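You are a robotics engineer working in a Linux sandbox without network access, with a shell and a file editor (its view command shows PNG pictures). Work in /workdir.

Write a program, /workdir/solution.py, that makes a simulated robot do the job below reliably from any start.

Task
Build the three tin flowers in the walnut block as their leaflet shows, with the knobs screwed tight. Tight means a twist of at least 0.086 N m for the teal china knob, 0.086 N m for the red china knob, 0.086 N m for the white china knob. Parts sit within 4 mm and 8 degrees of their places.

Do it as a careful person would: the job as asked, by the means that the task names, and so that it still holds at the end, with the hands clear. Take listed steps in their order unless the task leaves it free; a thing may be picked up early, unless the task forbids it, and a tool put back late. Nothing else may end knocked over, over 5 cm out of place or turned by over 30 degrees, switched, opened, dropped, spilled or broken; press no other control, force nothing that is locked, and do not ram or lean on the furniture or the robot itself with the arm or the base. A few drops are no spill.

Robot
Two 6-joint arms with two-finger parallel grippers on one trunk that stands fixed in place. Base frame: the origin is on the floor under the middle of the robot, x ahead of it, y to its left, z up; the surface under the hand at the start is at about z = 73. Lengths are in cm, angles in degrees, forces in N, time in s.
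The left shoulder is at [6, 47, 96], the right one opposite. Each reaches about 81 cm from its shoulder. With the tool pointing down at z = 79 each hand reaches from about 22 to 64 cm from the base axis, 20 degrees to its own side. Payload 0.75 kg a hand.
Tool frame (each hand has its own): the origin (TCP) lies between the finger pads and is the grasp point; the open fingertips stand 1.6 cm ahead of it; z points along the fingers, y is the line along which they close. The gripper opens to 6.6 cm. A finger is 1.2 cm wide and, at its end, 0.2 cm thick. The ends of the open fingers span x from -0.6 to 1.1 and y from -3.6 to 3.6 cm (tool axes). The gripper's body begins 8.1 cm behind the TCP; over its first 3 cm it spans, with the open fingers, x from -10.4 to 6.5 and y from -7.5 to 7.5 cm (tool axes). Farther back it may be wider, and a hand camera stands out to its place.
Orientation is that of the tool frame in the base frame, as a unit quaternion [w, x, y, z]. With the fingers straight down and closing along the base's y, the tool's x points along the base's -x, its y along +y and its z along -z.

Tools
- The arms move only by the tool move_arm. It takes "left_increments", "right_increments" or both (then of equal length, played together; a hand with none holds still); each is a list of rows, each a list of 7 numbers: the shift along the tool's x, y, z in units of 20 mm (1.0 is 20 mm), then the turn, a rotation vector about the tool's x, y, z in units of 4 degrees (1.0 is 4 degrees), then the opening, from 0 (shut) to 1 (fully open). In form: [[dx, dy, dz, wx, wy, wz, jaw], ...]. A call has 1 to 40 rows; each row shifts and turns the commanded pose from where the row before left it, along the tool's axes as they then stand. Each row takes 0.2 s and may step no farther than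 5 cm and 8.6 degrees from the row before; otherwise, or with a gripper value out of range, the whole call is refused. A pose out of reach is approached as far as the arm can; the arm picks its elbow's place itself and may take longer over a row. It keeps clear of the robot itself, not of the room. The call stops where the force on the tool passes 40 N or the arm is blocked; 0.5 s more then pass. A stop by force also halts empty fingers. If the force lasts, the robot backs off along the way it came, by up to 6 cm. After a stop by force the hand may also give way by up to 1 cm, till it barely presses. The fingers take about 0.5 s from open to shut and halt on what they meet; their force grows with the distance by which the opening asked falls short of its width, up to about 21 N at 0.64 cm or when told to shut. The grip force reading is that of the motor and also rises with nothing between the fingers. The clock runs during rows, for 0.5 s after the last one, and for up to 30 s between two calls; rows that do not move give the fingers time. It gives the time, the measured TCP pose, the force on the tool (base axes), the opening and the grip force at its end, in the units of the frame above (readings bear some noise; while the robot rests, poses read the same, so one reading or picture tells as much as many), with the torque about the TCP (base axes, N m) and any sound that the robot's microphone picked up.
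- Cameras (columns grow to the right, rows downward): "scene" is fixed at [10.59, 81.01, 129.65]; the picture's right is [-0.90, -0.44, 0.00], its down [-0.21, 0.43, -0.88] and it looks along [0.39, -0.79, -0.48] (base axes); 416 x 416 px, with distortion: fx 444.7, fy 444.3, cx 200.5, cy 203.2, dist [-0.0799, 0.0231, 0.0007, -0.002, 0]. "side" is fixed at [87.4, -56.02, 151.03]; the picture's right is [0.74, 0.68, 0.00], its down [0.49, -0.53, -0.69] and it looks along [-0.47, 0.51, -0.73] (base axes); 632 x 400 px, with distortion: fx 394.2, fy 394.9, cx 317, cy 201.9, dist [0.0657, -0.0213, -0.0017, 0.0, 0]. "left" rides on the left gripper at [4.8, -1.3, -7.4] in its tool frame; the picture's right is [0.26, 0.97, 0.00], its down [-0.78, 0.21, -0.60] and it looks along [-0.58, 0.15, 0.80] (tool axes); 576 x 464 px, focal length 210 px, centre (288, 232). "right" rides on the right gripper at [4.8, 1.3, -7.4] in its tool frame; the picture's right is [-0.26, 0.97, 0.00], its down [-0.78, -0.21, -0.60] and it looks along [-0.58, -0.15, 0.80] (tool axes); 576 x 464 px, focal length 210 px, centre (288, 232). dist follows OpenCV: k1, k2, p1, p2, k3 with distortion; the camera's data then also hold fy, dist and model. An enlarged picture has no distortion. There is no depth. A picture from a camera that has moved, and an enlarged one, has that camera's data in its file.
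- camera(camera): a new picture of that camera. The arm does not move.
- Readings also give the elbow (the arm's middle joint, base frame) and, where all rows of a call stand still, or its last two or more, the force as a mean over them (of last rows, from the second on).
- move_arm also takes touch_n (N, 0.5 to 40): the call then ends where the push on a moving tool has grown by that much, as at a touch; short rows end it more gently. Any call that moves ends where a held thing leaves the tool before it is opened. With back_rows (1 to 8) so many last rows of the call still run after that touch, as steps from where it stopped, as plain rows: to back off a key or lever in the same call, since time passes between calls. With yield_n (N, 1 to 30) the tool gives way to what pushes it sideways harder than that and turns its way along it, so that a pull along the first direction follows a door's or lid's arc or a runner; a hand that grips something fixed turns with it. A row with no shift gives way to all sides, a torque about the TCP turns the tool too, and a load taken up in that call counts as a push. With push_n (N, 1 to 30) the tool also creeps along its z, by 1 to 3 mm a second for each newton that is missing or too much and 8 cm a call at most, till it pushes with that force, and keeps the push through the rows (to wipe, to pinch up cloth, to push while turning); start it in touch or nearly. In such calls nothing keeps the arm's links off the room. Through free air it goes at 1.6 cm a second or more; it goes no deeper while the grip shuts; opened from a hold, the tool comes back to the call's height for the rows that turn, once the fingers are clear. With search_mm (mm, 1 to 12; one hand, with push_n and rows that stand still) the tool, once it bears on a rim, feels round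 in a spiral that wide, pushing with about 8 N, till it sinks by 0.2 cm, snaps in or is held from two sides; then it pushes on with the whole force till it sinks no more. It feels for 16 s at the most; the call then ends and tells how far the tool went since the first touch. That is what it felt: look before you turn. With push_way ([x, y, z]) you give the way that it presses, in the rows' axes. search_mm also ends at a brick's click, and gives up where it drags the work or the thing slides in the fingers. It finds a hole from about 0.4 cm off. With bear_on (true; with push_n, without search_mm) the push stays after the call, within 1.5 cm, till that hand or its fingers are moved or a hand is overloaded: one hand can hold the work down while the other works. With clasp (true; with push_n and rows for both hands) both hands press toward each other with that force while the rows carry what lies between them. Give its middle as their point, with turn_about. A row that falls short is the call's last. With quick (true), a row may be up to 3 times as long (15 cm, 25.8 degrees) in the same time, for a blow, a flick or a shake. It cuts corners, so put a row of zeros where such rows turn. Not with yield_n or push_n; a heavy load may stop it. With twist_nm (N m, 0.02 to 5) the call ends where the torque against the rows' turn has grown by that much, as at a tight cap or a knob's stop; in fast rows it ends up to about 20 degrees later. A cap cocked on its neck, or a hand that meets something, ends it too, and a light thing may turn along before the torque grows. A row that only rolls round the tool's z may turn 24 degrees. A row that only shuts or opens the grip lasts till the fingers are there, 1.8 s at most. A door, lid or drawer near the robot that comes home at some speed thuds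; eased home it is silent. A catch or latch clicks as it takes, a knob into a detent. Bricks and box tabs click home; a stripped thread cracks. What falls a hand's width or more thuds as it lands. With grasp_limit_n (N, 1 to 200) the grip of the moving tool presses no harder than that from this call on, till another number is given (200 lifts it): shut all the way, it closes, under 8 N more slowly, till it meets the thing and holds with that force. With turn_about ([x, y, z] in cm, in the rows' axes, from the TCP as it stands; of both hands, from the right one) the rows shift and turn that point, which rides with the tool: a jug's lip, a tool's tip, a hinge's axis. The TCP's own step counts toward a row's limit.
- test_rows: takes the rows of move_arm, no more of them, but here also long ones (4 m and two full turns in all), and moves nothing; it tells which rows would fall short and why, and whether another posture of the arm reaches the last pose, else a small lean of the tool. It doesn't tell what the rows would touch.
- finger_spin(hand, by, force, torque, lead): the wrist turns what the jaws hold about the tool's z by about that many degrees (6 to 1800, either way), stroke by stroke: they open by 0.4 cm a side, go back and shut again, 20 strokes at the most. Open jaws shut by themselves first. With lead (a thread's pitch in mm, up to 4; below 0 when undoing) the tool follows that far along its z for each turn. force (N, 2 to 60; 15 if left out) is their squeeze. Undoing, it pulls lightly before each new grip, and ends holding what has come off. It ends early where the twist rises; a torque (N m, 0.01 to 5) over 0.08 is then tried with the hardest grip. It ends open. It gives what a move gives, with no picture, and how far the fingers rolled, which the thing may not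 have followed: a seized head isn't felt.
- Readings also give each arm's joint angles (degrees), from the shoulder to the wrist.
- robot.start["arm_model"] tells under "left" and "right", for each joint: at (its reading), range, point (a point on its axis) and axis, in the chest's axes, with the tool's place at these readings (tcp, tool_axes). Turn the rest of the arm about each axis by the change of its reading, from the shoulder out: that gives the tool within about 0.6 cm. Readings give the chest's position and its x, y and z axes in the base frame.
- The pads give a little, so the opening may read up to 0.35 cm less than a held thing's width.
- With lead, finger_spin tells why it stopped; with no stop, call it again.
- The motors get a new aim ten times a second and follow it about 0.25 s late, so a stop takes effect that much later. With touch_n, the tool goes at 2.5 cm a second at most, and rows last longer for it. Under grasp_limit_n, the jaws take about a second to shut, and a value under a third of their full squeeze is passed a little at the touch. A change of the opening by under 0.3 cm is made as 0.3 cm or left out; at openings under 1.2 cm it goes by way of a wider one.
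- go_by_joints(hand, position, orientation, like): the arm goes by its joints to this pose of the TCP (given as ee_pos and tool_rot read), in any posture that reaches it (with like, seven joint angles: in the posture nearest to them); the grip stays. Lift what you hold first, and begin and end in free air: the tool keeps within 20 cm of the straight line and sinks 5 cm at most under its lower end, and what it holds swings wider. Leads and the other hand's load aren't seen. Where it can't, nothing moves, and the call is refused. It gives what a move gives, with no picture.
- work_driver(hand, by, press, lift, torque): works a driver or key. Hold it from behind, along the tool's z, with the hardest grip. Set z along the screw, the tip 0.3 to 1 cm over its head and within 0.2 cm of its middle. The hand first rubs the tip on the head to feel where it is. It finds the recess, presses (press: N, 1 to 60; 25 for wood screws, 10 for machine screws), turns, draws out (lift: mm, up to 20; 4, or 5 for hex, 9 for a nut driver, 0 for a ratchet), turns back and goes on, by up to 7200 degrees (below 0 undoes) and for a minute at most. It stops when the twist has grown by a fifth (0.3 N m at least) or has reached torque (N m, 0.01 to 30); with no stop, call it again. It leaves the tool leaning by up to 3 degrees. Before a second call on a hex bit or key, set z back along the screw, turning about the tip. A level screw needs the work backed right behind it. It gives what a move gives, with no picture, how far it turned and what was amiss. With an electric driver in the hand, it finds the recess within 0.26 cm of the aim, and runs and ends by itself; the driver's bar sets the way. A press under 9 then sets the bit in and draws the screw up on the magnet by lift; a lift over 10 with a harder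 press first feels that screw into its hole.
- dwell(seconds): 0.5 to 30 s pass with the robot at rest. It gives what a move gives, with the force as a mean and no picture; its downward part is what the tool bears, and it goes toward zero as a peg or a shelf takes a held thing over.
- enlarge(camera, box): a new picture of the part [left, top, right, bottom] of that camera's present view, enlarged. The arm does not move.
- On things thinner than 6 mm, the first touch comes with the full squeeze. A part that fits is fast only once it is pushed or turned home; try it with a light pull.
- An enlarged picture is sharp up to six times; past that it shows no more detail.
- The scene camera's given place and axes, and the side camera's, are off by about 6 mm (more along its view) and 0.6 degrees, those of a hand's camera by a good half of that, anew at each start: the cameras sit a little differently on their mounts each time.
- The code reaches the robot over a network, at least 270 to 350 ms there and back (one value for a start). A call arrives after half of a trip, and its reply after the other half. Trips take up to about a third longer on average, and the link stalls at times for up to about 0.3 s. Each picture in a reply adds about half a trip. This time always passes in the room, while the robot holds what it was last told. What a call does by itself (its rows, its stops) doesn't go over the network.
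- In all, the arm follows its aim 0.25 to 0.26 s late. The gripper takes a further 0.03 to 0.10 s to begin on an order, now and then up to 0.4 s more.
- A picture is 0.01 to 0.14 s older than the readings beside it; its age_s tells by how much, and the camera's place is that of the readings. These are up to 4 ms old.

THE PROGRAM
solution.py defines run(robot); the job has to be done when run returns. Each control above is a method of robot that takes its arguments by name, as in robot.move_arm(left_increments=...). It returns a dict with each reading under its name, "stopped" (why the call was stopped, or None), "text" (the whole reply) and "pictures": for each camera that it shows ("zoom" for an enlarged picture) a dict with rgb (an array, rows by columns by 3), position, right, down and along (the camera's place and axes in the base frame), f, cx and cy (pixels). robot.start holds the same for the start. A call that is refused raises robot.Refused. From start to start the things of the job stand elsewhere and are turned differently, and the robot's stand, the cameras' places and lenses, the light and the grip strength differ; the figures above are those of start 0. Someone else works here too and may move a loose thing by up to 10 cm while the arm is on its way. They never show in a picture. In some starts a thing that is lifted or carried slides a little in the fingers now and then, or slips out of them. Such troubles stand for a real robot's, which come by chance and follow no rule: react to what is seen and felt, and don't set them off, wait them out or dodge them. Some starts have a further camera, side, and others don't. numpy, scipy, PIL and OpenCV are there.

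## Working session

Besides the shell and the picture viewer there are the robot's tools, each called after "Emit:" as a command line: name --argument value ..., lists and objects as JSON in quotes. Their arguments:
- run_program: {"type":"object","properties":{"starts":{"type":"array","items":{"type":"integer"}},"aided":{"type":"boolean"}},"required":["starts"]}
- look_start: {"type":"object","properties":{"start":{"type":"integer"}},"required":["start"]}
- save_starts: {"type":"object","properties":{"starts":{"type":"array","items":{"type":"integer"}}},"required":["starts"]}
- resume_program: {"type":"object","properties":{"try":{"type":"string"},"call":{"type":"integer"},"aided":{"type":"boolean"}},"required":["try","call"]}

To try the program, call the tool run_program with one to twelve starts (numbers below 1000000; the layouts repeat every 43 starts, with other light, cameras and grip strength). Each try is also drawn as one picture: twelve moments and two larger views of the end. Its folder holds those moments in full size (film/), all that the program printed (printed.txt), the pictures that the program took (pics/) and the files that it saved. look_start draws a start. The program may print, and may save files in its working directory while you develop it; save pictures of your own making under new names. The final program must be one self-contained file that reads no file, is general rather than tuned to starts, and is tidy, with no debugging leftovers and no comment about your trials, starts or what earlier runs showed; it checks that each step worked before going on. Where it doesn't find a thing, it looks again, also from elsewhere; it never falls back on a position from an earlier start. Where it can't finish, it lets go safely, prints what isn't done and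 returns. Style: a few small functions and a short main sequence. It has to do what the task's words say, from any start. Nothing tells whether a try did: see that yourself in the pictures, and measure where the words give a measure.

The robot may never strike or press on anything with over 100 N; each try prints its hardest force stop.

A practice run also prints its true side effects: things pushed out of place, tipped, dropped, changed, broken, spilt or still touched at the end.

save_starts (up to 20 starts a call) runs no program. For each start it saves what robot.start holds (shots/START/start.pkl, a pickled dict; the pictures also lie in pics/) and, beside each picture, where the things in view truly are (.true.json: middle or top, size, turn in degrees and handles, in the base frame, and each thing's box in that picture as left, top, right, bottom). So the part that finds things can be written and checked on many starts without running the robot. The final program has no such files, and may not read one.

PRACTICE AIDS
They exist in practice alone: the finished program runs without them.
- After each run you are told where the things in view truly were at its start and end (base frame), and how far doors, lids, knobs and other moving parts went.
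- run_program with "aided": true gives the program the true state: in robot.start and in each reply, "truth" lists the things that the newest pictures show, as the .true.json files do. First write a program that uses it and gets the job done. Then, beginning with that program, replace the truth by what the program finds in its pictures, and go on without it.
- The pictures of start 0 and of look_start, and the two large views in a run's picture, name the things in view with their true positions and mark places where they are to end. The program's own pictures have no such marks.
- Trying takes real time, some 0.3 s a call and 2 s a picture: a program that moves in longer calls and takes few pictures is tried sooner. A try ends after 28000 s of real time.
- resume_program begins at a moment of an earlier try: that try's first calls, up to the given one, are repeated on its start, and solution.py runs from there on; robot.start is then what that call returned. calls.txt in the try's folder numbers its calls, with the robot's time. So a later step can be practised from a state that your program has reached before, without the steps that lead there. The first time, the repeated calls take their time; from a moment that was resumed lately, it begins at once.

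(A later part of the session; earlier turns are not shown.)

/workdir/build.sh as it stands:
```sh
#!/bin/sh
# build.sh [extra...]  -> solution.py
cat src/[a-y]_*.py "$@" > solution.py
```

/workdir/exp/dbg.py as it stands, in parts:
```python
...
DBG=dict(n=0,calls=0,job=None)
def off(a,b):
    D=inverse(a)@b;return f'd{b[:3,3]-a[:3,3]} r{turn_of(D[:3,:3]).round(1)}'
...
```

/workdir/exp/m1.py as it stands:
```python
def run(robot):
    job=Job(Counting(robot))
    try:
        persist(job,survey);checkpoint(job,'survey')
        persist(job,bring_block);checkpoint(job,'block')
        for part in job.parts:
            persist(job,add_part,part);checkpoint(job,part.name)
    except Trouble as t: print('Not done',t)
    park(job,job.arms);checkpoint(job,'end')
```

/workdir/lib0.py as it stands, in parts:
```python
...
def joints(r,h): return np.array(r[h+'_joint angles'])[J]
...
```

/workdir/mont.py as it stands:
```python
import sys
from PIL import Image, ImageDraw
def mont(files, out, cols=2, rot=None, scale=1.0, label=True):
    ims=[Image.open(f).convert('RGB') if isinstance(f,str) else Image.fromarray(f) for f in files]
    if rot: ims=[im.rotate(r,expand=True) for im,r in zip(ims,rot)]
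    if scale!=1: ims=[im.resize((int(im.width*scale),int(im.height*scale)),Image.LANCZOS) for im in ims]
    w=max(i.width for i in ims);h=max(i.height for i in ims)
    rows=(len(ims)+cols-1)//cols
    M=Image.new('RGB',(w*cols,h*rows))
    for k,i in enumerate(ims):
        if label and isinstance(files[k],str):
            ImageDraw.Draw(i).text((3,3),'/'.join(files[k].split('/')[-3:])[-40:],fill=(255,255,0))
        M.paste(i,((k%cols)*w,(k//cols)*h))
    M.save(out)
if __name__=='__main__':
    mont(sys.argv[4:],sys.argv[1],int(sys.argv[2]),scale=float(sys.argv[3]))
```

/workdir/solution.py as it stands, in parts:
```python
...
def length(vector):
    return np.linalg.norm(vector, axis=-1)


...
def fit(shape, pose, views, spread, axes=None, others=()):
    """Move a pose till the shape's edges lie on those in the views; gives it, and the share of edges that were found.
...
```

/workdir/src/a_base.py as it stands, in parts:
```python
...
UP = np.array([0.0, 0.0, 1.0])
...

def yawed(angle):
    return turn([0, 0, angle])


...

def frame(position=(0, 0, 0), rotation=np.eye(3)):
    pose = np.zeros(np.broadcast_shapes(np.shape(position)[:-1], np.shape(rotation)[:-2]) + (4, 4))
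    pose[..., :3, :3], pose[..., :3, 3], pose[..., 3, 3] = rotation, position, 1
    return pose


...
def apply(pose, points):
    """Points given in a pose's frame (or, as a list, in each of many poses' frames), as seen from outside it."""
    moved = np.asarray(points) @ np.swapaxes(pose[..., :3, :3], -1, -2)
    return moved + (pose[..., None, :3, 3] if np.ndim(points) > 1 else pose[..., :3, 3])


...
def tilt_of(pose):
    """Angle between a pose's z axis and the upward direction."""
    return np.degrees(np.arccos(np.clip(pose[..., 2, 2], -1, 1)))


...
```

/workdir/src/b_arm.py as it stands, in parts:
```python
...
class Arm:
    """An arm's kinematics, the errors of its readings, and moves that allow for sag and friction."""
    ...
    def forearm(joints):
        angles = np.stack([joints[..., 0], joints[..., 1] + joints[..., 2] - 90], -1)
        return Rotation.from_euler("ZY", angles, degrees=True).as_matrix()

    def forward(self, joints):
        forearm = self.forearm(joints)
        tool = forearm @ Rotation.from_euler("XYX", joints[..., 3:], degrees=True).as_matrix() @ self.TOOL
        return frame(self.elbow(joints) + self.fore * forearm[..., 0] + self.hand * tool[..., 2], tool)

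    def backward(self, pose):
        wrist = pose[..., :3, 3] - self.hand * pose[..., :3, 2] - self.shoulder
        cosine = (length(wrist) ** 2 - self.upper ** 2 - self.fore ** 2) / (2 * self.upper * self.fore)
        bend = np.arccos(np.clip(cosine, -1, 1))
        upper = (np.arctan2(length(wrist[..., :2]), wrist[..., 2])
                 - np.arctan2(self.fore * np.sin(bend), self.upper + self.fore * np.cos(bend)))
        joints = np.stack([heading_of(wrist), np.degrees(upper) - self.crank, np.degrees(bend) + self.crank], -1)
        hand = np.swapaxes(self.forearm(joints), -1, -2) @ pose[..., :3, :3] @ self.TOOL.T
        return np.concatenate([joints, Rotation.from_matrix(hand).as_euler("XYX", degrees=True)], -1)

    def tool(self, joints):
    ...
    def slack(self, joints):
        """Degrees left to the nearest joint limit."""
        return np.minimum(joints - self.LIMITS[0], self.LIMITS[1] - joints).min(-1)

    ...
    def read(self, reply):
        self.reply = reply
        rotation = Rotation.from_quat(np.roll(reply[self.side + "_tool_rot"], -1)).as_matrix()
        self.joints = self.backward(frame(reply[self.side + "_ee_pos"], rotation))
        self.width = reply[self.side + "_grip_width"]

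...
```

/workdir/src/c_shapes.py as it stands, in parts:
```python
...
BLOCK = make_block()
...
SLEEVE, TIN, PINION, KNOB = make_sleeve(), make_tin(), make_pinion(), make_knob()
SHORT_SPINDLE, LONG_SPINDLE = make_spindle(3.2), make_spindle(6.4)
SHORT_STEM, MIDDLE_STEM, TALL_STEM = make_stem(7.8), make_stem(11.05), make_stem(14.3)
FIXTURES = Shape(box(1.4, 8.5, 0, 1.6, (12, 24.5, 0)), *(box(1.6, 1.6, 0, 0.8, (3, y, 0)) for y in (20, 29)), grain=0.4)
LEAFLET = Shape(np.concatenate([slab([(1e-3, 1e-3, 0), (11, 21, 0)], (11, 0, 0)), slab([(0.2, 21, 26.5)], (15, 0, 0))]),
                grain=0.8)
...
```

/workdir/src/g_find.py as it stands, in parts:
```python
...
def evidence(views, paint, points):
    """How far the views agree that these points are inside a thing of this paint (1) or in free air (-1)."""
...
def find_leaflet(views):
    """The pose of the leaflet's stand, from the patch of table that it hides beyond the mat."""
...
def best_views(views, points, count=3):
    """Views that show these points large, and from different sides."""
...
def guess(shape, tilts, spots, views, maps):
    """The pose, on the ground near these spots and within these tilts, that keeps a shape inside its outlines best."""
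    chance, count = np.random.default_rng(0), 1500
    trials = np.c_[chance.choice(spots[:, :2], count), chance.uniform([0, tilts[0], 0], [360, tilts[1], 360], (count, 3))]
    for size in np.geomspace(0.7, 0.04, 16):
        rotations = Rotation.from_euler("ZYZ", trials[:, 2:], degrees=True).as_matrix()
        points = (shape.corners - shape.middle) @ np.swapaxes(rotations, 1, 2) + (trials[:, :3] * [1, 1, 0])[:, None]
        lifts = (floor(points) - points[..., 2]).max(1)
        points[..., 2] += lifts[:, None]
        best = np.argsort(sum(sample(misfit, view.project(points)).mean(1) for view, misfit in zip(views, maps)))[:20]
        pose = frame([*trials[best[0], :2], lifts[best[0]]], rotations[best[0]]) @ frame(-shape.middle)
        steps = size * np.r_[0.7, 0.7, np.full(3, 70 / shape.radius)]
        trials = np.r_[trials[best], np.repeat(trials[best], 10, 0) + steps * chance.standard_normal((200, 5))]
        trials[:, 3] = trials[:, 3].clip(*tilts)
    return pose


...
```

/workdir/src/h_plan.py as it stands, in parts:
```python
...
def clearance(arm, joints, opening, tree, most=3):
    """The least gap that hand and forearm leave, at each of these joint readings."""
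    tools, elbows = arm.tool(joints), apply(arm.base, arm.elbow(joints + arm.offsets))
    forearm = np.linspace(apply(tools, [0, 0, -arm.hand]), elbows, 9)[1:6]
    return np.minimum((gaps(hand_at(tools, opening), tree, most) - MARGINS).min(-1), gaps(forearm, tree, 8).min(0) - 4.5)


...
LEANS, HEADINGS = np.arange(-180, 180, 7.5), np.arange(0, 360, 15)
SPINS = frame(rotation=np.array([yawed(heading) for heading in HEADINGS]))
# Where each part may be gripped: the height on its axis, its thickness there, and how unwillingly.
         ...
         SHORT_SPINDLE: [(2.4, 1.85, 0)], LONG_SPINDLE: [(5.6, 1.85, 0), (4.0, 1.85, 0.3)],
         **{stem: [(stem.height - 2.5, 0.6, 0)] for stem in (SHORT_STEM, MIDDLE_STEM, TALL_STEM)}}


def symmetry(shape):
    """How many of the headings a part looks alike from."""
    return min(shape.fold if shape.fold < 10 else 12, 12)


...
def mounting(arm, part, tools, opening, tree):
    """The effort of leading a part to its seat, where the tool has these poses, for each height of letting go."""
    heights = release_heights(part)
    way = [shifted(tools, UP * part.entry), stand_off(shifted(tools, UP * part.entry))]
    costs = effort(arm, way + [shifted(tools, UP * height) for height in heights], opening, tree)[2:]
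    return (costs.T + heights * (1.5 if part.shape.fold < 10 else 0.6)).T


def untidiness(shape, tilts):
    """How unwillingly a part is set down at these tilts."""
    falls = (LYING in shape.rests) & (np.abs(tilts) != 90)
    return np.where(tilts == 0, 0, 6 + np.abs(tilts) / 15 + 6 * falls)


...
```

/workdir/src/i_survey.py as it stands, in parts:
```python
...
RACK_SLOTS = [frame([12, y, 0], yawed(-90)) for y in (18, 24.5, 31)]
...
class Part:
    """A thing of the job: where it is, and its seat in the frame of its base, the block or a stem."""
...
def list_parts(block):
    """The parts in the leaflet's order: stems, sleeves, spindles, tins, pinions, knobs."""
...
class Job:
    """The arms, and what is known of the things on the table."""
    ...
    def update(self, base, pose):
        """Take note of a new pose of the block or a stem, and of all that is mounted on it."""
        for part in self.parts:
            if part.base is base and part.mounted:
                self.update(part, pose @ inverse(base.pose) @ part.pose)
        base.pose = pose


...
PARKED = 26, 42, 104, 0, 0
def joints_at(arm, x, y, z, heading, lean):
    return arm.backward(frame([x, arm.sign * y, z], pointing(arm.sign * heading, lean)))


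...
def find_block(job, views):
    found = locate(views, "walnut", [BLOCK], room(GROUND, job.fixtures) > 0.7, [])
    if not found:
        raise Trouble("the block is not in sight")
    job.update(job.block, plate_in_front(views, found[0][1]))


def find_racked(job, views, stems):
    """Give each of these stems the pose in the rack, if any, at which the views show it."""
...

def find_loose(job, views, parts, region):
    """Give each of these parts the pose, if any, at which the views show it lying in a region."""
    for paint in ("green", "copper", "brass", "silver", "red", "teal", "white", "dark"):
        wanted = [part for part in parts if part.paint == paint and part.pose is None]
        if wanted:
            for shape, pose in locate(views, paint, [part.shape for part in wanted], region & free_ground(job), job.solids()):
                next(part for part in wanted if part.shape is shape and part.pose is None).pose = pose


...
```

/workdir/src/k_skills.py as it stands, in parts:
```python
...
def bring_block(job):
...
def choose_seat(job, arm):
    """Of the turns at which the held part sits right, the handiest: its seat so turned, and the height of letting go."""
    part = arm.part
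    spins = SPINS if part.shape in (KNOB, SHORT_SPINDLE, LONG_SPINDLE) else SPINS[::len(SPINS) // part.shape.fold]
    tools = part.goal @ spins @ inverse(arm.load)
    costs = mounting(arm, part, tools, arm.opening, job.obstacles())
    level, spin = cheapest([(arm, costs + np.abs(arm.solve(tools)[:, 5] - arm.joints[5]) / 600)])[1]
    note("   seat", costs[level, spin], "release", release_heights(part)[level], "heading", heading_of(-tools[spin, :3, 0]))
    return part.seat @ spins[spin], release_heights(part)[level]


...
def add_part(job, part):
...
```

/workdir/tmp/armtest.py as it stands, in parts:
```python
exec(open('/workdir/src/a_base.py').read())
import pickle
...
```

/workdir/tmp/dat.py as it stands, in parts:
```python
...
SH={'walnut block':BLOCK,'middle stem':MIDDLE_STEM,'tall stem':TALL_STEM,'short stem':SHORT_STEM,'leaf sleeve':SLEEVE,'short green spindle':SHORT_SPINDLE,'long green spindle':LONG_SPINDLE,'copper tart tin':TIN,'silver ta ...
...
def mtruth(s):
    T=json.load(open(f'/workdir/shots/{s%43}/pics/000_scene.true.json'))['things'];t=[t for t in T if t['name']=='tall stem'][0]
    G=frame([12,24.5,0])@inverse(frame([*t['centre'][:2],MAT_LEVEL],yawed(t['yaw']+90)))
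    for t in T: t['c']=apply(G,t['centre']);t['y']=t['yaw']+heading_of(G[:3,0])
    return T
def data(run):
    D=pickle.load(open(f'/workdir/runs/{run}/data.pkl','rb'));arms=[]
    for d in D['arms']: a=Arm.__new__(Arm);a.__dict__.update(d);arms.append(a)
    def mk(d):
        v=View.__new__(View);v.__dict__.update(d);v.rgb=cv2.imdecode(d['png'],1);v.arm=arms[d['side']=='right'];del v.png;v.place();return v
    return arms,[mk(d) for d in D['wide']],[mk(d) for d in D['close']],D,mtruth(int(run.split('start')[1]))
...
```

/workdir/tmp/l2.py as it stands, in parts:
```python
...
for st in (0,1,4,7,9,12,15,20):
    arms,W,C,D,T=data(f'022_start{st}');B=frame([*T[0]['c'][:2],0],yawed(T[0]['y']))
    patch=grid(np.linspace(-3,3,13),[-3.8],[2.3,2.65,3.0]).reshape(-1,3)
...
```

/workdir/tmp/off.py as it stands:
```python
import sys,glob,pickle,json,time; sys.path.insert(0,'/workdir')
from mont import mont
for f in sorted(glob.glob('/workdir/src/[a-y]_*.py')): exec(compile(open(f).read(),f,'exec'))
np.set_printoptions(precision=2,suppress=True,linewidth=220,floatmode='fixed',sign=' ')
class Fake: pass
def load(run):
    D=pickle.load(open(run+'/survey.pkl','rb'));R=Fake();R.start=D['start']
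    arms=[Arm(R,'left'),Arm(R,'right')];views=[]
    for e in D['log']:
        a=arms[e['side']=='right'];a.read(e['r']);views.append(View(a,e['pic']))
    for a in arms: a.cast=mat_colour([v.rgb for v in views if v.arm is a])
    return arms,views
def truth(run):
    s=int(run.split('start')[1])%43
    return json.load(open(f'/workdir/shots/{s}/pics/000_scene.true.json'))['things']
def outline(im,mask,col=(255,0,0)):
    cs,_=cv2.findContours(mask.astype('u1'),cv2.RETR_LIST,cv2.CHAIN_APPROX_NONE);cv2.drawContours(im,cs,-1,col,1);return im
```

```bash
cd /workdir/tmp && export OMP_NUM_THREADS=1 && cat > dry.py <<'E'
import os
from dat import *
import off
G=off.__dict__
exec(open('/workdir/exp/dbg.py').read().replace("def off(","def off_("),G);G['off']=lambda a,b:''
def mkjob(st):
    f=f'/workdir/tmp/cache/job{st}.pkl'
    arms,W,C,D,T=data(f'022_start{st}')
    job=Job.__new__(Job);job.arms=arms;job.block=Part('block',BLOCK,'walnut');job.parts,job.fixtures,job.reserved,job.surveys=list_parts(job.block),[],[],1
    for a in arms: a.parked=True;a.part=a.load=None;a.joints=joints_at(a,*PARKED);a.reply={a.side+'_force':0}
    if os.path.exists(f): LF,ps=pickle.load(open(f,'rb'))
    else:
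        LF=find_leaflet(W);job.fixtures=[(FIXTURES,frame()),(LEAFLET,LF)];find_block(job,W);find_racked(job,W,job.parts[:3]);find_loose(job,W+C,job.parts,True)
        ps=[p.pose for p in(job.block,*job.parts)];pickle.dump((LF,ps),open(f,'wb'))
    job.fixtures=[(FIXTURES,frame()),(LEAFLET,LF)]
    for p,P in zip((job.block,*job.parts),ps): p.pose=P
    return job
def follow(self,path,free=True):
    global worst
    s=self.slack(np.array(path)).min()
    if s<-5: print('      !slack',s)
    self.joints=np.array(path[-1])
def grip(self,o):
    self.jaw=o/6.6;self.width=o if o else WIDTH[0]
WIDTH=[5.9]
Arm.follow=follow;Arm.grip=grip
_close=close_on
def close(arm,tool,t): WIDTH[0]=t-.1;_close(arm,tool,t);WIDTH[0]=5.9
_route=route
def route2(arm,goal,opening,tree):
    p=_route(arm,goal,opening,tree);g=clearance(arm,p,opening,tree)
    if g.min()<min(g[0],g[-1],.8)-.3: print('      !route gap',g.min(),g[0],g[-1])
    return p
def quiet(*a,**k):
    if a[0] in('fetch','pick','drag','set down','   seat') and (V or a[0] in('drag','set down')): print(' ',*map(G['fmt'],a))
    if a[0]=='   seat': COST.append(f'{a[1]:.1f}'+(f'^{a[3]:.1f}' if a[3] else ''))
V=os.environ.get('V');COST=[]
G.update(close_on=close,route=route2,zoom=lambda *a:None,snap=lambda a:None,refit=lambda p,pose,*a,**k:pose,fit_lying=lambda s,p,*a:(p,1),inspect=lambda *a:0,survey=lambda j:0,note=quiet)
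for st in sys.argv[1:]:
    job=mkjob(st);t=time.process_time();COST.clear();print('==',st,[p.name for p in job.parts if p.pose is None],[(p.name,round(tilt_of(p.pose))) for p in job.parts if p.pose is not None and tilt_of(p.pose)>5])
    try:
        bring_block(job)
        for p in job.parts: add_part(job,p)
    except Trouble as e: print('TROUBLE',e)
    print(*COST,f'{time.process_time()-t:.0f}s',flush=True)
E
V=1 python3 dry.py 0
```

```text
== 0 [] [("middle flower's spindle", 90), ("tall flower's spindle", 88), ('brass tin', 47)]
  pick white knob right [-7.28 -9.46  0.00] tilt 0.00 lean 0.00 az 210Traceback (most recent call last):
  File "/workdir/tmp/dry.py", line 42, in <module>
    bring_block(job)
    ~~~~~~~~~~~^^^^^
  File "/workdir/src/k_skills.py", line 196, in bring_block
    shift_part(job, part, [((arm, spots[arm]), costs + staging(job, part, arm, spots[arm]))
    ~~~~~~~~~~^^^^^^^^^^^^^^^^^^^^^^^^^^^^^^^^^^^^^^^^^^^^^^^^^^^^^^^^^^^^^^^^^^^^^^^^^^^^^
                           for arm, costs in picking(job, part).items()])
                           ^^^^^^^^^^^^^^^^^^^^^^^^^^^^^^^^^^^^^^^^^^^^^^
  File "/workdir/src/k_skills.py", line 131, in shift_part
    if not set_down(job, arm, spot):
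           ~~~~~~~~^^^^^^^^^^^^^^^^
  File "/workdir/src/k_skills.py", line 102, in set_down
    turning = np.abs(arm.solve(tools)[..., 5] - arm.joints[5]) / 400
                     ~~~~~~~~~^^^^^^^
  File "/workdir/src/b_arm.py", line 56, in solve
    return self.backward(inverse(self.base) @ pose) - self.offsets
           ~~~~~~~~~~~~~^^^^^^^^^^^^^^^^^^^^^^^^^^^
  File "/workdir/src/b_arm.py", line 47, in backward
    hand = np.swapaxes(self.forearm(joints), -1, -2) @ pose[..., :3, :3] @ self.TOOL.T
                       ~~~~~~~~~~~~^^^^^^^^
  File "/workdir/src/b_arm.py", line 33, in forearm
    return Rotation.from_euler("ZY", angles, degrees=True).as_matrix()
           ~~~~~~~~~~~~~~~~~~~^^^^^^^^^^^^^^^^^^^^^^^^^^^^
  File "scipy/spatial/transform/_rotation.pyx", line 1428, in scipy.spatial.transform._rotation.Rotation.from_euler
  File "scipy/spatial/transform/_rotation.pyx", line 541, in scipy.spatial.transform._rotation._format_angles
ValueError: Expected `angles` to be at most 2-dimensional with width equal to number of axes specified, got (48, 24, 2) for shape
```

```bash
cd /workdir && python3 - <<'E'
s=open('src/a_base.py').read()
old=s[s.index("def yawed"):s.index("def frame")]
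s=s.replace(old,'''def euler(axes, *angles):
    """Rotation matrices of turns about these axes, one after the other."""
    angles = np.stack(np.broadcast_arrays(*angles), -1)
    matrices = Rotation.from_euler(axes, angles.reshape(-1, len(axes)), degrees=True).as_matrix()
    return matrices.reshape(angles.shape[:-1] + (3, 3))


def yawed(angle):
    return euler("Z", angle)


def pointing(heading, lean=0.0):
    """Tool orientation: fingers down, then leant toward the heading, with the camera behind them."""
    return euler("ZY", heading, 180 - np.asarray(lean))


''')
open('src/a_base.py','w').write(s)
s=open('src/b_arm.py').read()
s=s.replace('''        angles = np.stack([joints[..., 0], joints[..., 1] + joints[..., 2] - 90], -1)
        return Rotation.from_euler("ZY", angles, degrees=True).as_matrix()
''','''        return euler("ZY", joints[..., 0], joints[..., 1] + joints[..., 2] - 90)
''').replace('''Rotation.from_euler("XYX", joints[..., 3:], degrees=True).as_matrix()''','''euler("XYX", *np.moveaxis(joints, -1, 0)[3:])''')
s=s.replace('''        return np.concatenate([joints, Rotation.from_matrix(hand).as_euler("XYX", degrees=True)], -1)
''','''        wrist = (np.arctan2(hand[..., 1, 0], -hand[..., 2, 0]), np.arccos(np.clip(hand[..., 0, 0], -1, 1)),
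                 np.arctan2(hand[..., 0, 1], hand[..., 0, 2]))
        return np.concatenate([joints, np.degrees(np.stack(wrist, -1))], -1)
''')
open('src/b_arm.py','w').write(s)
s=open('src/h_plan.py').read()
s=s.replace("np.array([yawed(heading) for heading in HEADINGS])","yawed(HEADINGS)")
open('src/h_plan.py','w').write(s)
s=open('src/g_find.py').read()
s=s.replace('Rotation.from_euler("ZYZ", trials[:, 2:], degrees=True).as_matrix()','euler("ZYZ", *trials.T[2:])')
open('src/g_find.py','w').write(s)
E
cd tmp; export OMP_NUM_THREADS=1; V=1 python3 dry.py 0
```

```text
== 0 [] [("middle flower's spindle", 90), ("tall flower's spindle", 88), ('brass tin', 47)]
  pick white knob right [-7.28 -9.46  0.00] tilt 0.00 lean 0.00 az 210
  set down white knob [  6.60 -19.20   0.00] 0.00 0.00
  pick teal knob right [ -7.84 -16.86   0.00] tilt 0.00 lean 0.00 az 0
  set down teal knob [-11.40 -21.60   0.00] 0.00 0.00
  drag left 7 8 (1 0 2)
  fetch short stem ((left 0.05 0.00 0.05) (right inf 0.00 inf))
  pick short stem left [11.98 18.00 -0.00] tilt 0.00 lean 0.00 az 210
     seat 0.00 release 0.00 heading 30.00
  fetch middle stem ((left 0.00 0.35 0.53) (right inf 0.00 inf))
  pick middle stem left [11.99 31.00 -0.00] tilt 0.06 lean -15.00 az 225
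     seat 0.35 release 0.00 heading 135.00
  fetch tall stem ((left 0.00 0.02 0.02) (right inf 0.00 inf))
  pick tall stem left [12.01 24.52 -0.00] tilt 0.03 lean 0.00 az 0
     seat 0.05 release 0.00 heading 180.00
  fetch short flower's leaf sleeve ((left 0.00 0.05 0.09) (right inf 0.41 inf))
  pick short flower's leaf sleeve left [  8.41  36.36   0.00] tilt 0.00 lean 7.50 az 165
     seat 0.05 release 0.00 heading -75.00
  fetch middle flower's leaf sleeve ((left 0.00 1.34 4.62) (right inf 0.00 inf))
  pick middle flower's leaf sleeve left [-5.15 30.43  0.00] tilt 0.00 lean 37.50 az 60
     seat 1.36 release 0.00 heading -5.00
  fetch tall flower's leaf sleeve ((left 0.00 0.78 1.55) (right inf 0.78 inf))
  pick tall flower's leaf sleeve left [-14.78  24.63   0.00] tilt 0.00 lean 30.00 az 0
     seat 0.81 release 0.00 heading -110.00
  fetch middle flower's spindle ((left 0.16 0.41 3.99) (right inf 0.00 inf))
  pick middle flower's spindle left [15.21 40.06 -0.27] tilt 90.26 lean -52.50 az 195
     seat 2.25 release 0.00 heading 165.00
  fetch tall flower's spindle ((left 0.86 0.05 5.93) (right inf 0.00 inf))
  pick tall flower's spindle left [23.24 29.37 -0.30] tilt 88.46 lean -52.50 az 240
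     seat 2.25 release 0.00 heading 90.00
  fetch brass tin ((left inf 0.00 inf) (right 0.17 0.00 2.42))
  pick brass tin right [ 16.74 -27.10  -0.00] tilt 47.48 lean 52.50 az 210
     seat 2.25 release 0.00 heading -0.00
  fetch copper tin ((left inf 0.41 inf) (right 0.00 0.00 0.00))
  pick copper tin right [  5.92 -33.76   0.00] tilt 0.00 lean 0.00 az 60
     seat 0.00 release 0.00 heading -90.00
  fetch silver tin ((left inf 0.05 inf) (right 0.00 0.00 0.00))
  pick silver tin right [ -2.40 -23.65   0.00] tilt 0.00 lean 0.00 az 0
     seat 0.00 release 0.00 heading 90.00
  fetch short flower's pinion ((left inf 0.61 inf) (right 1.56 1.07 2.95))
  pick short flower's pinion right [ 10.19 -40.47  -1.20] tilt 0.00 lean 7.50 az 0
     seat 1.23 release 1.00 heading -45.00
  fetch middle flower's pinion ((left inf 1.04 inf) (right 1.69 0.63 2.32))
  pick middle flower's pinion right [ -2.96 -36.12   0.00] tilt 0.00 lean 0.00 az 0
     seat 0.63 release 1.05 heading 15.00
  fetch tall flower's pinion ((left inf 0.71 inf) (right 2.87 0.66 3.71))
  pick tall flower's pinion right [ 15.77 -13.34   0.00] tilt 0.00 lean -15.00 az 90
     seat 0.84 release 1.10 heading -165.00
  fetch white knob ((left inf 0.00 inf) (right 0.00 0.11 0.16))
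  pick white knob right [  6.60 -19.20   0.00] tilt 0.00 lean 7.50 az 60
     seat 0.11 release 0.00 heading 60.00
  fetch teal knob ((left inf 0.41 inf) (right 0.00 0.00 0.00))
  pick teal knob right [-11.40 -21.60   0.00] tilt 0.00 lean 0.00 az 120
     seat 0.00 release 0.00 heading -90.00
  fetch red knob ((left inf 0.05 inf) (right 0.00 0.00 0.00))
  pick red knob right [  2.15 -40.94  -1.20] tilt 0.00 lean 0.00 az 210
     seat 0.00 release 0.00 heading -75.00
0.0 0.4 0.1 0.0 1.4 0.8 2.2 2.3 2.2 0.0 0.0 1.2^1.0 0.6^1.1 0.8^1.1 0.1 0.0 0.0 40s
```

```bash
cd /workdir && python3 - <<'E'
s=open('src/h_plan.py').read()
s=s.replace("heights * (1.5 if part.shape.fold < 10 else 0.6)","heights * (0.6 if part.shape in ROUND else 2.5)")
s=s.replace('''def symmetry(shape):
    """How many of the headings a part looks alike from."""
    return min(shape.fold if shape.fold < 10 else 12, 12)
''','''ROUND = KNOB, SHORT_SPINDLE, LONG_SPINDLE  # these sit right at any turn


def symmetry(shape):
    """From how many of the headings a part is gripped alike."""
    return 12 if shape in ROUND else shape.fold
''').replace("TALL_STEM)}}\n\n\nROUND","TALL_STEM)}}\nROUND")
open('src/h_plan.py','w').write(s)
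s=open('src/k_skills.py').read()
s=s.replace("part.shape in (KNOB, SHORT_SPINDLE, LONG_SPINDLE)","part.shape in ROUND")
open('src/k_skills.py','w').write(s)
E
cd tmp; export OMP_NUM_THREADS=1; (python3 dry.py 1 4 7 8 > o1.txt 2>&1 & python3 dry.py 9 12 15 20 6 > o2.txt 2>&1; wait); cat o1.txt o2.txt
```

```text
== 1 [] [('brass tin', 43)]
  set down red knob [-11.40 -22.80   0.00] 0.00 0.00
  drag right 6 7 (0 0 2)
0.0 0.6 0.0 0.0 1.7 0.8 0.4 0.2 1.1 0.0 0.0 1.3 1.2 1.2 0.2 0.0 0.0 31s
== 4 [] [("tall flower's pinion", 55)]
  set down middle flower's leaf sleeve [-11.40  16.80   0.00] 0.00 0.00
  set down middle flower's spindle [ 1.80 42.00 -1.20] 0.00 0.00
  set down white knob [-5.40 20.40  0.00] 0.00 0.00
  set down teal knob [ -9.00 -21.60   0.00] 0.00 0.00
  drag left 5 6 (0 1 2)
0.2 0.0 0.0 0.7 0.0 0.9 0.0 0.0 0.0 0.0 0.0 1.3 4.3^1.1 2.4 2.8 0.1 0.0 46s
== 7 ['middle stem'] [("short flower's leaf sleeve", 92)]
  set down tall flower's leaf sleeve [-6.60 42.00 -1.20] 0.00 0.00
  set down middle flower's spindle [  1.80 -42.00  -1.20] 0.00 0.00
  set down red knob [-10.20 -21.60   0.00] 0.00 0.00
  drag right 13 14 (0 0 2)
TROUBLE the middle stem is not in sight
0.2 6s
== 8 [] [("tall flower's pinion", 52)]
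  set down middle flower's spindle [-11.40 -14.40   0.00] 0.00 0.00
  set down red knob [ -4.20 -16.80   0.00] 0.00 0.00
  drag right 8 9 (0 1 2)
0.7 0.0 0.4 1.7 0.0 1.1 0.3 0.2 0.2 0.1 0.0 1.3 1.5 1.9 0.0 0.2 0.0 27s
== 9 [] [("middle flower's spindle", 90)]
  set down tall flower's leaf sleeve [-11.40  16.80   0.00] 0.00 0.00
  set down brass tin [ -3.00 -21.60   0.00] 0.00 0.00
  set down middle flower's pinion [  6.60 -25.20   0.00] 0.00 0.00
  set down tall flower's pinion [-5.40 25.20  0.00] 0.00 0.00
  set down red knob [ -6.60 -42.00  -1.20] 0.00 0.00
  drag left 7 8 (0 1 2)
  set down middle flower's spindle [12.60 42.00 -1.20] -90.00 11.24
0.2 0.0 0.1 1.7 0.0 1.0 1.7 0.4 0.0 0.0 0.0 1.3 1.2 1.3 0.0 0.7 0.0 41s
== 12 [] [("short flower's leaf sleeve", 89)]
  set down tall flower's leaf sleeve [-11.40  20.40   0.00] 0.00 0.00
  set down tall flower's spindle [-6.60 27.60  0.00] 0.00 0.00
  set down silver tin [-10.20 -16.80   0.00] 0.00 0.00
  drag left 5 6 (0 1 2)
  set down short flower's leaf sleeve [ 4.20  4.80  0.00] 0.00 0.12
0.2 0.0 0.0 0.7 0.0 2.3 0.2 0.0 0.0 0.2 0.0 1.3 1.2 1.3 0.0 0.0 0.0 40s
== 15 [] []
  set down tall flower's spindle [-6.60 42.00 -1.20] 0.00 0.00
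  set down middle flower's pinion [  5.40 -30.00   0.00] 0.00 0.00
  set down tall flower's pinion [ -9.00 -42.00  -1.20] 0.00 0.00
  drag right 7 8 (1 1 2)
0.7 0.0 0.2 3.0 0.0 1.1 0.0 0.2 0.0 0.2 0.0 1.3 1.6 2.4 0.0 0.2 0.0 30s
== 20 [] [("short flower's leaf sleeve", 15), ("tall flower's pinion", 55)]
  set down middle flower's leaf sleeve [-9.00 20.40  0.00] 0.00 0.00
  set down middle flower's spindle [-9.00 28.80  0.00] 0.00 0.00
  drag right 11 12 (0 0 2)
  set down middle flower's leaf sleeve [ 0.60  4.80  0.00] 0.00 0.23
0.2 0.2 0.0 0.0 1.7 0.8 0.4 0.0 0.0 0.0 0.0 1.3 1.2 1.9 0.2 0.0 0.0 38s
== 6 [] [('silver tin', 46), ("tall flower's pinion", 180)]
  set down tall flower's leaf sleeve [-6.60 16.80  0.00] 0.00 0.00
  set down short flower's pinion [  1.80 -20.40   0.00] 0.00 0.00
  drag left 5 6 (0 1 2)
  set down short flower's leaf sleeve [ 4.20 -0.00  0.00] 0.00 0.19
  set down short flower's leaf sleeve [-11.40  13.20   0.00] 0.00 0.00
  set down tall flower's pinion [ 11.40 -24.00   0.00] 135.00 14.51
  set down tall flower's pinion [ 11.40 -24.00   0.00] 82.50 10.46
0.2 0.0 0.0 0.2 0.0 1.0 0.0 0.2 0.0 0.0 0.4 1.3 1.3 4.4^1.1 0.0 0.0 0.4 49s
```

```bash
cd /workdir/tmp; export OMP_NUM_THREADS=1; python3 - <<'E'
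from dat import *
for s in range(28): print(s,[(t['name'],t['tilt'],t['c'].round(1).tolist()) for t in mtruth(s) if t['tilt']>4])
arms,W,C,D,T=data('022_start7')
for slot in RACK_SLOTS:
    seen=best_views(W,apply(slot,MIDDLE_STEM.corners));print(evidence(seen,'brass',apply(slot,np.outer(np.arange(3.5,17,.5),UP))).round(1))
for st in (4,6,8,20):
    LF,ps=pickle.load(open(f'cache/job{st}.pkl','rb'));print(st,[(p[:3,3].round(1).tolist(),round(tilt_of(p))) for p in ps[12:15]])
E
```

```text
0 [('short green spindle', 90, [15.1, 41.7, -0.3]), ('long green spindle', 90, [20.0, 29.3, -0.3]), ('brass tart tin', 37, [17.2, -27.0, 0.3])]
1 [('brass tart tin', 37, [17.0, -37.0, 0.3])]
2 []
3 []
4 [('dark pinion', 40, [17.3, -29.9, 0.1])]
5 [('short green spindle', 90, [20.2, 27.4, -0.3])]
6 [('dark pinion', 31, [17.7, -24.4, 0.0]), ('silver tart tin', 29, [-1.4, -38.0, 0.2])]
7 [('leaf sleeve', 90, [3.7, 38.9, -0.4])]
8 [('dark pinion', 44, [11.2, -37.7, 0.1]), ('teal china knob', 90, [-1.5, -38.5, 0.1])]
9 [('short green spindle', 90, [23.7, 28.9, -0.3])]
10 []
11 []
12 [('leaf sleeve', 90, [-2.9, 39.7, -0.4])]
13 []
14 [('dark pinion', 33, [-9.7, -38.0, 0.0]), ('silver tart tin', 33, [2.5, -37.8, 0.3])]
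15 []
16 []
17 [('silver tart tin', 31, [1.2, -37.9, 0.2])]
18 [('copper tart tin', 24, [17.9, -31.6, 0.1])]
19 []
20 [('leaf sleeve', 15, [-6.1, 38.6, 0.0]), ('dark pinion', 46, [-2.5, -37.6, 0.2])]
21 [('copper tart tin', 34, [1.5, -37.7, 0.3])]
22 [('leaf sleeve', 90, [0.6, 39.7, -0.4])]
23 [('brass tart tin', 35, [-2.6, -37.7, 0.3])]
24 [('copper tart tin', 38, [-12.3, -37.7, 0.3])]
25 []
26 []
27 []
[ 0.90  0.70  0.70  0.70  0.70  0.70  0.70  0.90  0.70  0.40 -0.90 -0.90 -0.90 -0.90 -0.90 -0.90 -0.90 -0.90 -0.90 -0.90 -0.90 -0.90 -0.90 -0.80 -0.80 -0.80 -0.80]
[ 0.90  0.90  0.90  0.90  0.90  0.90  0.90  0.90  0.90  0.90  0.90  0.90  0.90  0.90  0.90  0.70  0.90  0.90  0.90  0.90  0.90  0.90 -0.70 -0.90 -0.90 -0.80 -0.80]
[ 0.60  0.60  0.60  0.60  0.60  0.60  0.60  0.90  0.90  0.90  0.90  0.90  0.90  0.90  0.90  0.90  0.10  0.60  0.60  0.60  0.60 -0.70 -0.70 -0.80 -0.80 -0.90 -0.90]
4 [([13.2, -1.7, 0.0], 0), ([5.0, -34.4, 0.0], 0), ([16.8, -30.0, -0.2], 55)]
6 [([-12.5, -7.2, 0.0], 0), ([-13.3, -32.4, 0.0], 0), ([17.4, -24.5, 0.3], 180)]
8 [([-3.0, -24.7, 0.0], 0), ([-0.7, -36.2, 0.0], 0), ([10.7, -37.2, -0.3], 52)]
20 [([6.8, -25.9, 0.0], 0), ([13.0, -27.5, 0.0], 0), ([-2.5, -37.2, -0.2], 55)]
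```

```bash
cd /workdir && python3 - <<'E'
s=open('src/i_survey.py').read()
old=s[s.index("    for slot in RACK_SLOTS:"):s.index("def find_loose")]
s=s.replace(old,'''    heights = np.arange(3.5, 17, 0.25)
    for slot in RACK_SLOTS:
        rod = evidence(views, "brass", apply(slot, np.outer(heights, UP))) > 0
        for stem in stems:
            if np.mean(rod == (heights < stem.shape.height)) > 0.87:
                seen_in = best_views(views, apply(slot, stem.shape.corners))
                pose, share = fit(stem.shape, slot, seen_in, [0.1, 0.1, 0.02, 0.5, 0.5, 2], others=job.fixtures[:1])
                stem.pose = pose if share > 0.3 else stem.pose


''')
open('src/i_survey.py','w').write(s)
E
cd tmp; cat > s6.py <<'E'
from dat import *
import off
for st in sys.argv[1:]:
    arms,W,C,D,T=data(f'022_start{st}');t0=time.process_time()
    job=Job.__new__(Job);job.arms=arms;job.block=Part('block',BLOCK,'walnut');job.parts=list_parts(job.block)
    for a in arms: a.part=None
    LF=find_leaflet(W);job.fixtures=[(FIXTURES,frame()),(LEAFLET,LF)];find_block(job,W);find_racked(job,W,job.parts[:3]);find_loose(job,W+C,job.parts,True)
    pickle.dump((LF,[p.pose for p in(job.block,*job.parts)]),open(f'cache/job{st}.pkl','wb'));out=[]
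    for p in job.parts:
        if p.pose is None: out.append('MISSING '+p.name);continue
        c=apply(p.pose,p.shape.middle);ts=[t for t in T if SH[t['name']] is p.shape];t=min(ts,key=lambda t:length(t['c']-c))
        if p.name[:3] in('red','whi'): t=dict(c=c,tilt=0)
        e=length(t['c']-c)
        if e>.65 or t['tilt']>4 or tilt_of(p.pose)>4: out.append(f"{p.name} e{e:.1f} tilt {tilt_of(p.pose):.0f}/{t['tilt']};")
    print(st,f'{time.process_time()-t0:.0f}s',*out,flush=True)
E
export OMP_NUM_THREADS=1; (python3 s6.py 0 4 7 8 > o1.txt 2>&1 & python3 s6.py 1 6 20 > o2.txt 2>&1; wait); cat o1.txt o2.txt; diff <(sed -n '/^def guess/,/^def explained/p' ../src/g_find.py) <(sed -n '/^def guess/,/^def explained/p' ../runs/022_start0/solution.py 2>/dev/null) | head -5; ls ../runs/022_start0 | head
```

```text
0 23s middle flower's spindle e0.1 tilt 90/90; tall flower's spindle e0.1 tilt 90/90; brass tin e0.0 tilt 37/37;
4 25s tall flower's pinion e0.1 tilt 44/40;
7 24s short flower's leaf sleeve e0.1 tilt 90/90;
8 23s tall flower's pinion e0.4 tilt 44/44; teal knob e0.5 tilt 91/90;
1 24s brass tin e0.1 tilt 37/37;
6 23s silver tin e0.1 tilt 29/29; tall flower's pinion e0.1 tilt 53/31;
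20 25s short flower's leaf sleeve e0.1 tilt 15/15; tall flower's pinion e0.1 tilt 50/46;
1,15c1,5
< def guess(shape, tilts, spots, views, maps):
<     """The pose, on the ground near these spots and within these tilts, that keeps a shape inside its outlines best."""
<     chance, count = np.random.default_rng(0), 1500
<     trials = np.c_[chance.choice(spots[:, :2], count), chance.uniform([0, tilts[0], 0], [360, tilts[1], 360], (count, 3))]
calls.txt
data.pkl
film
film.png
pics
printed.txt
solution.py
```

```bash
cd /workdir && ./build.sh exp/dbg.py exp/m1.py
```

```text
(no output)
```

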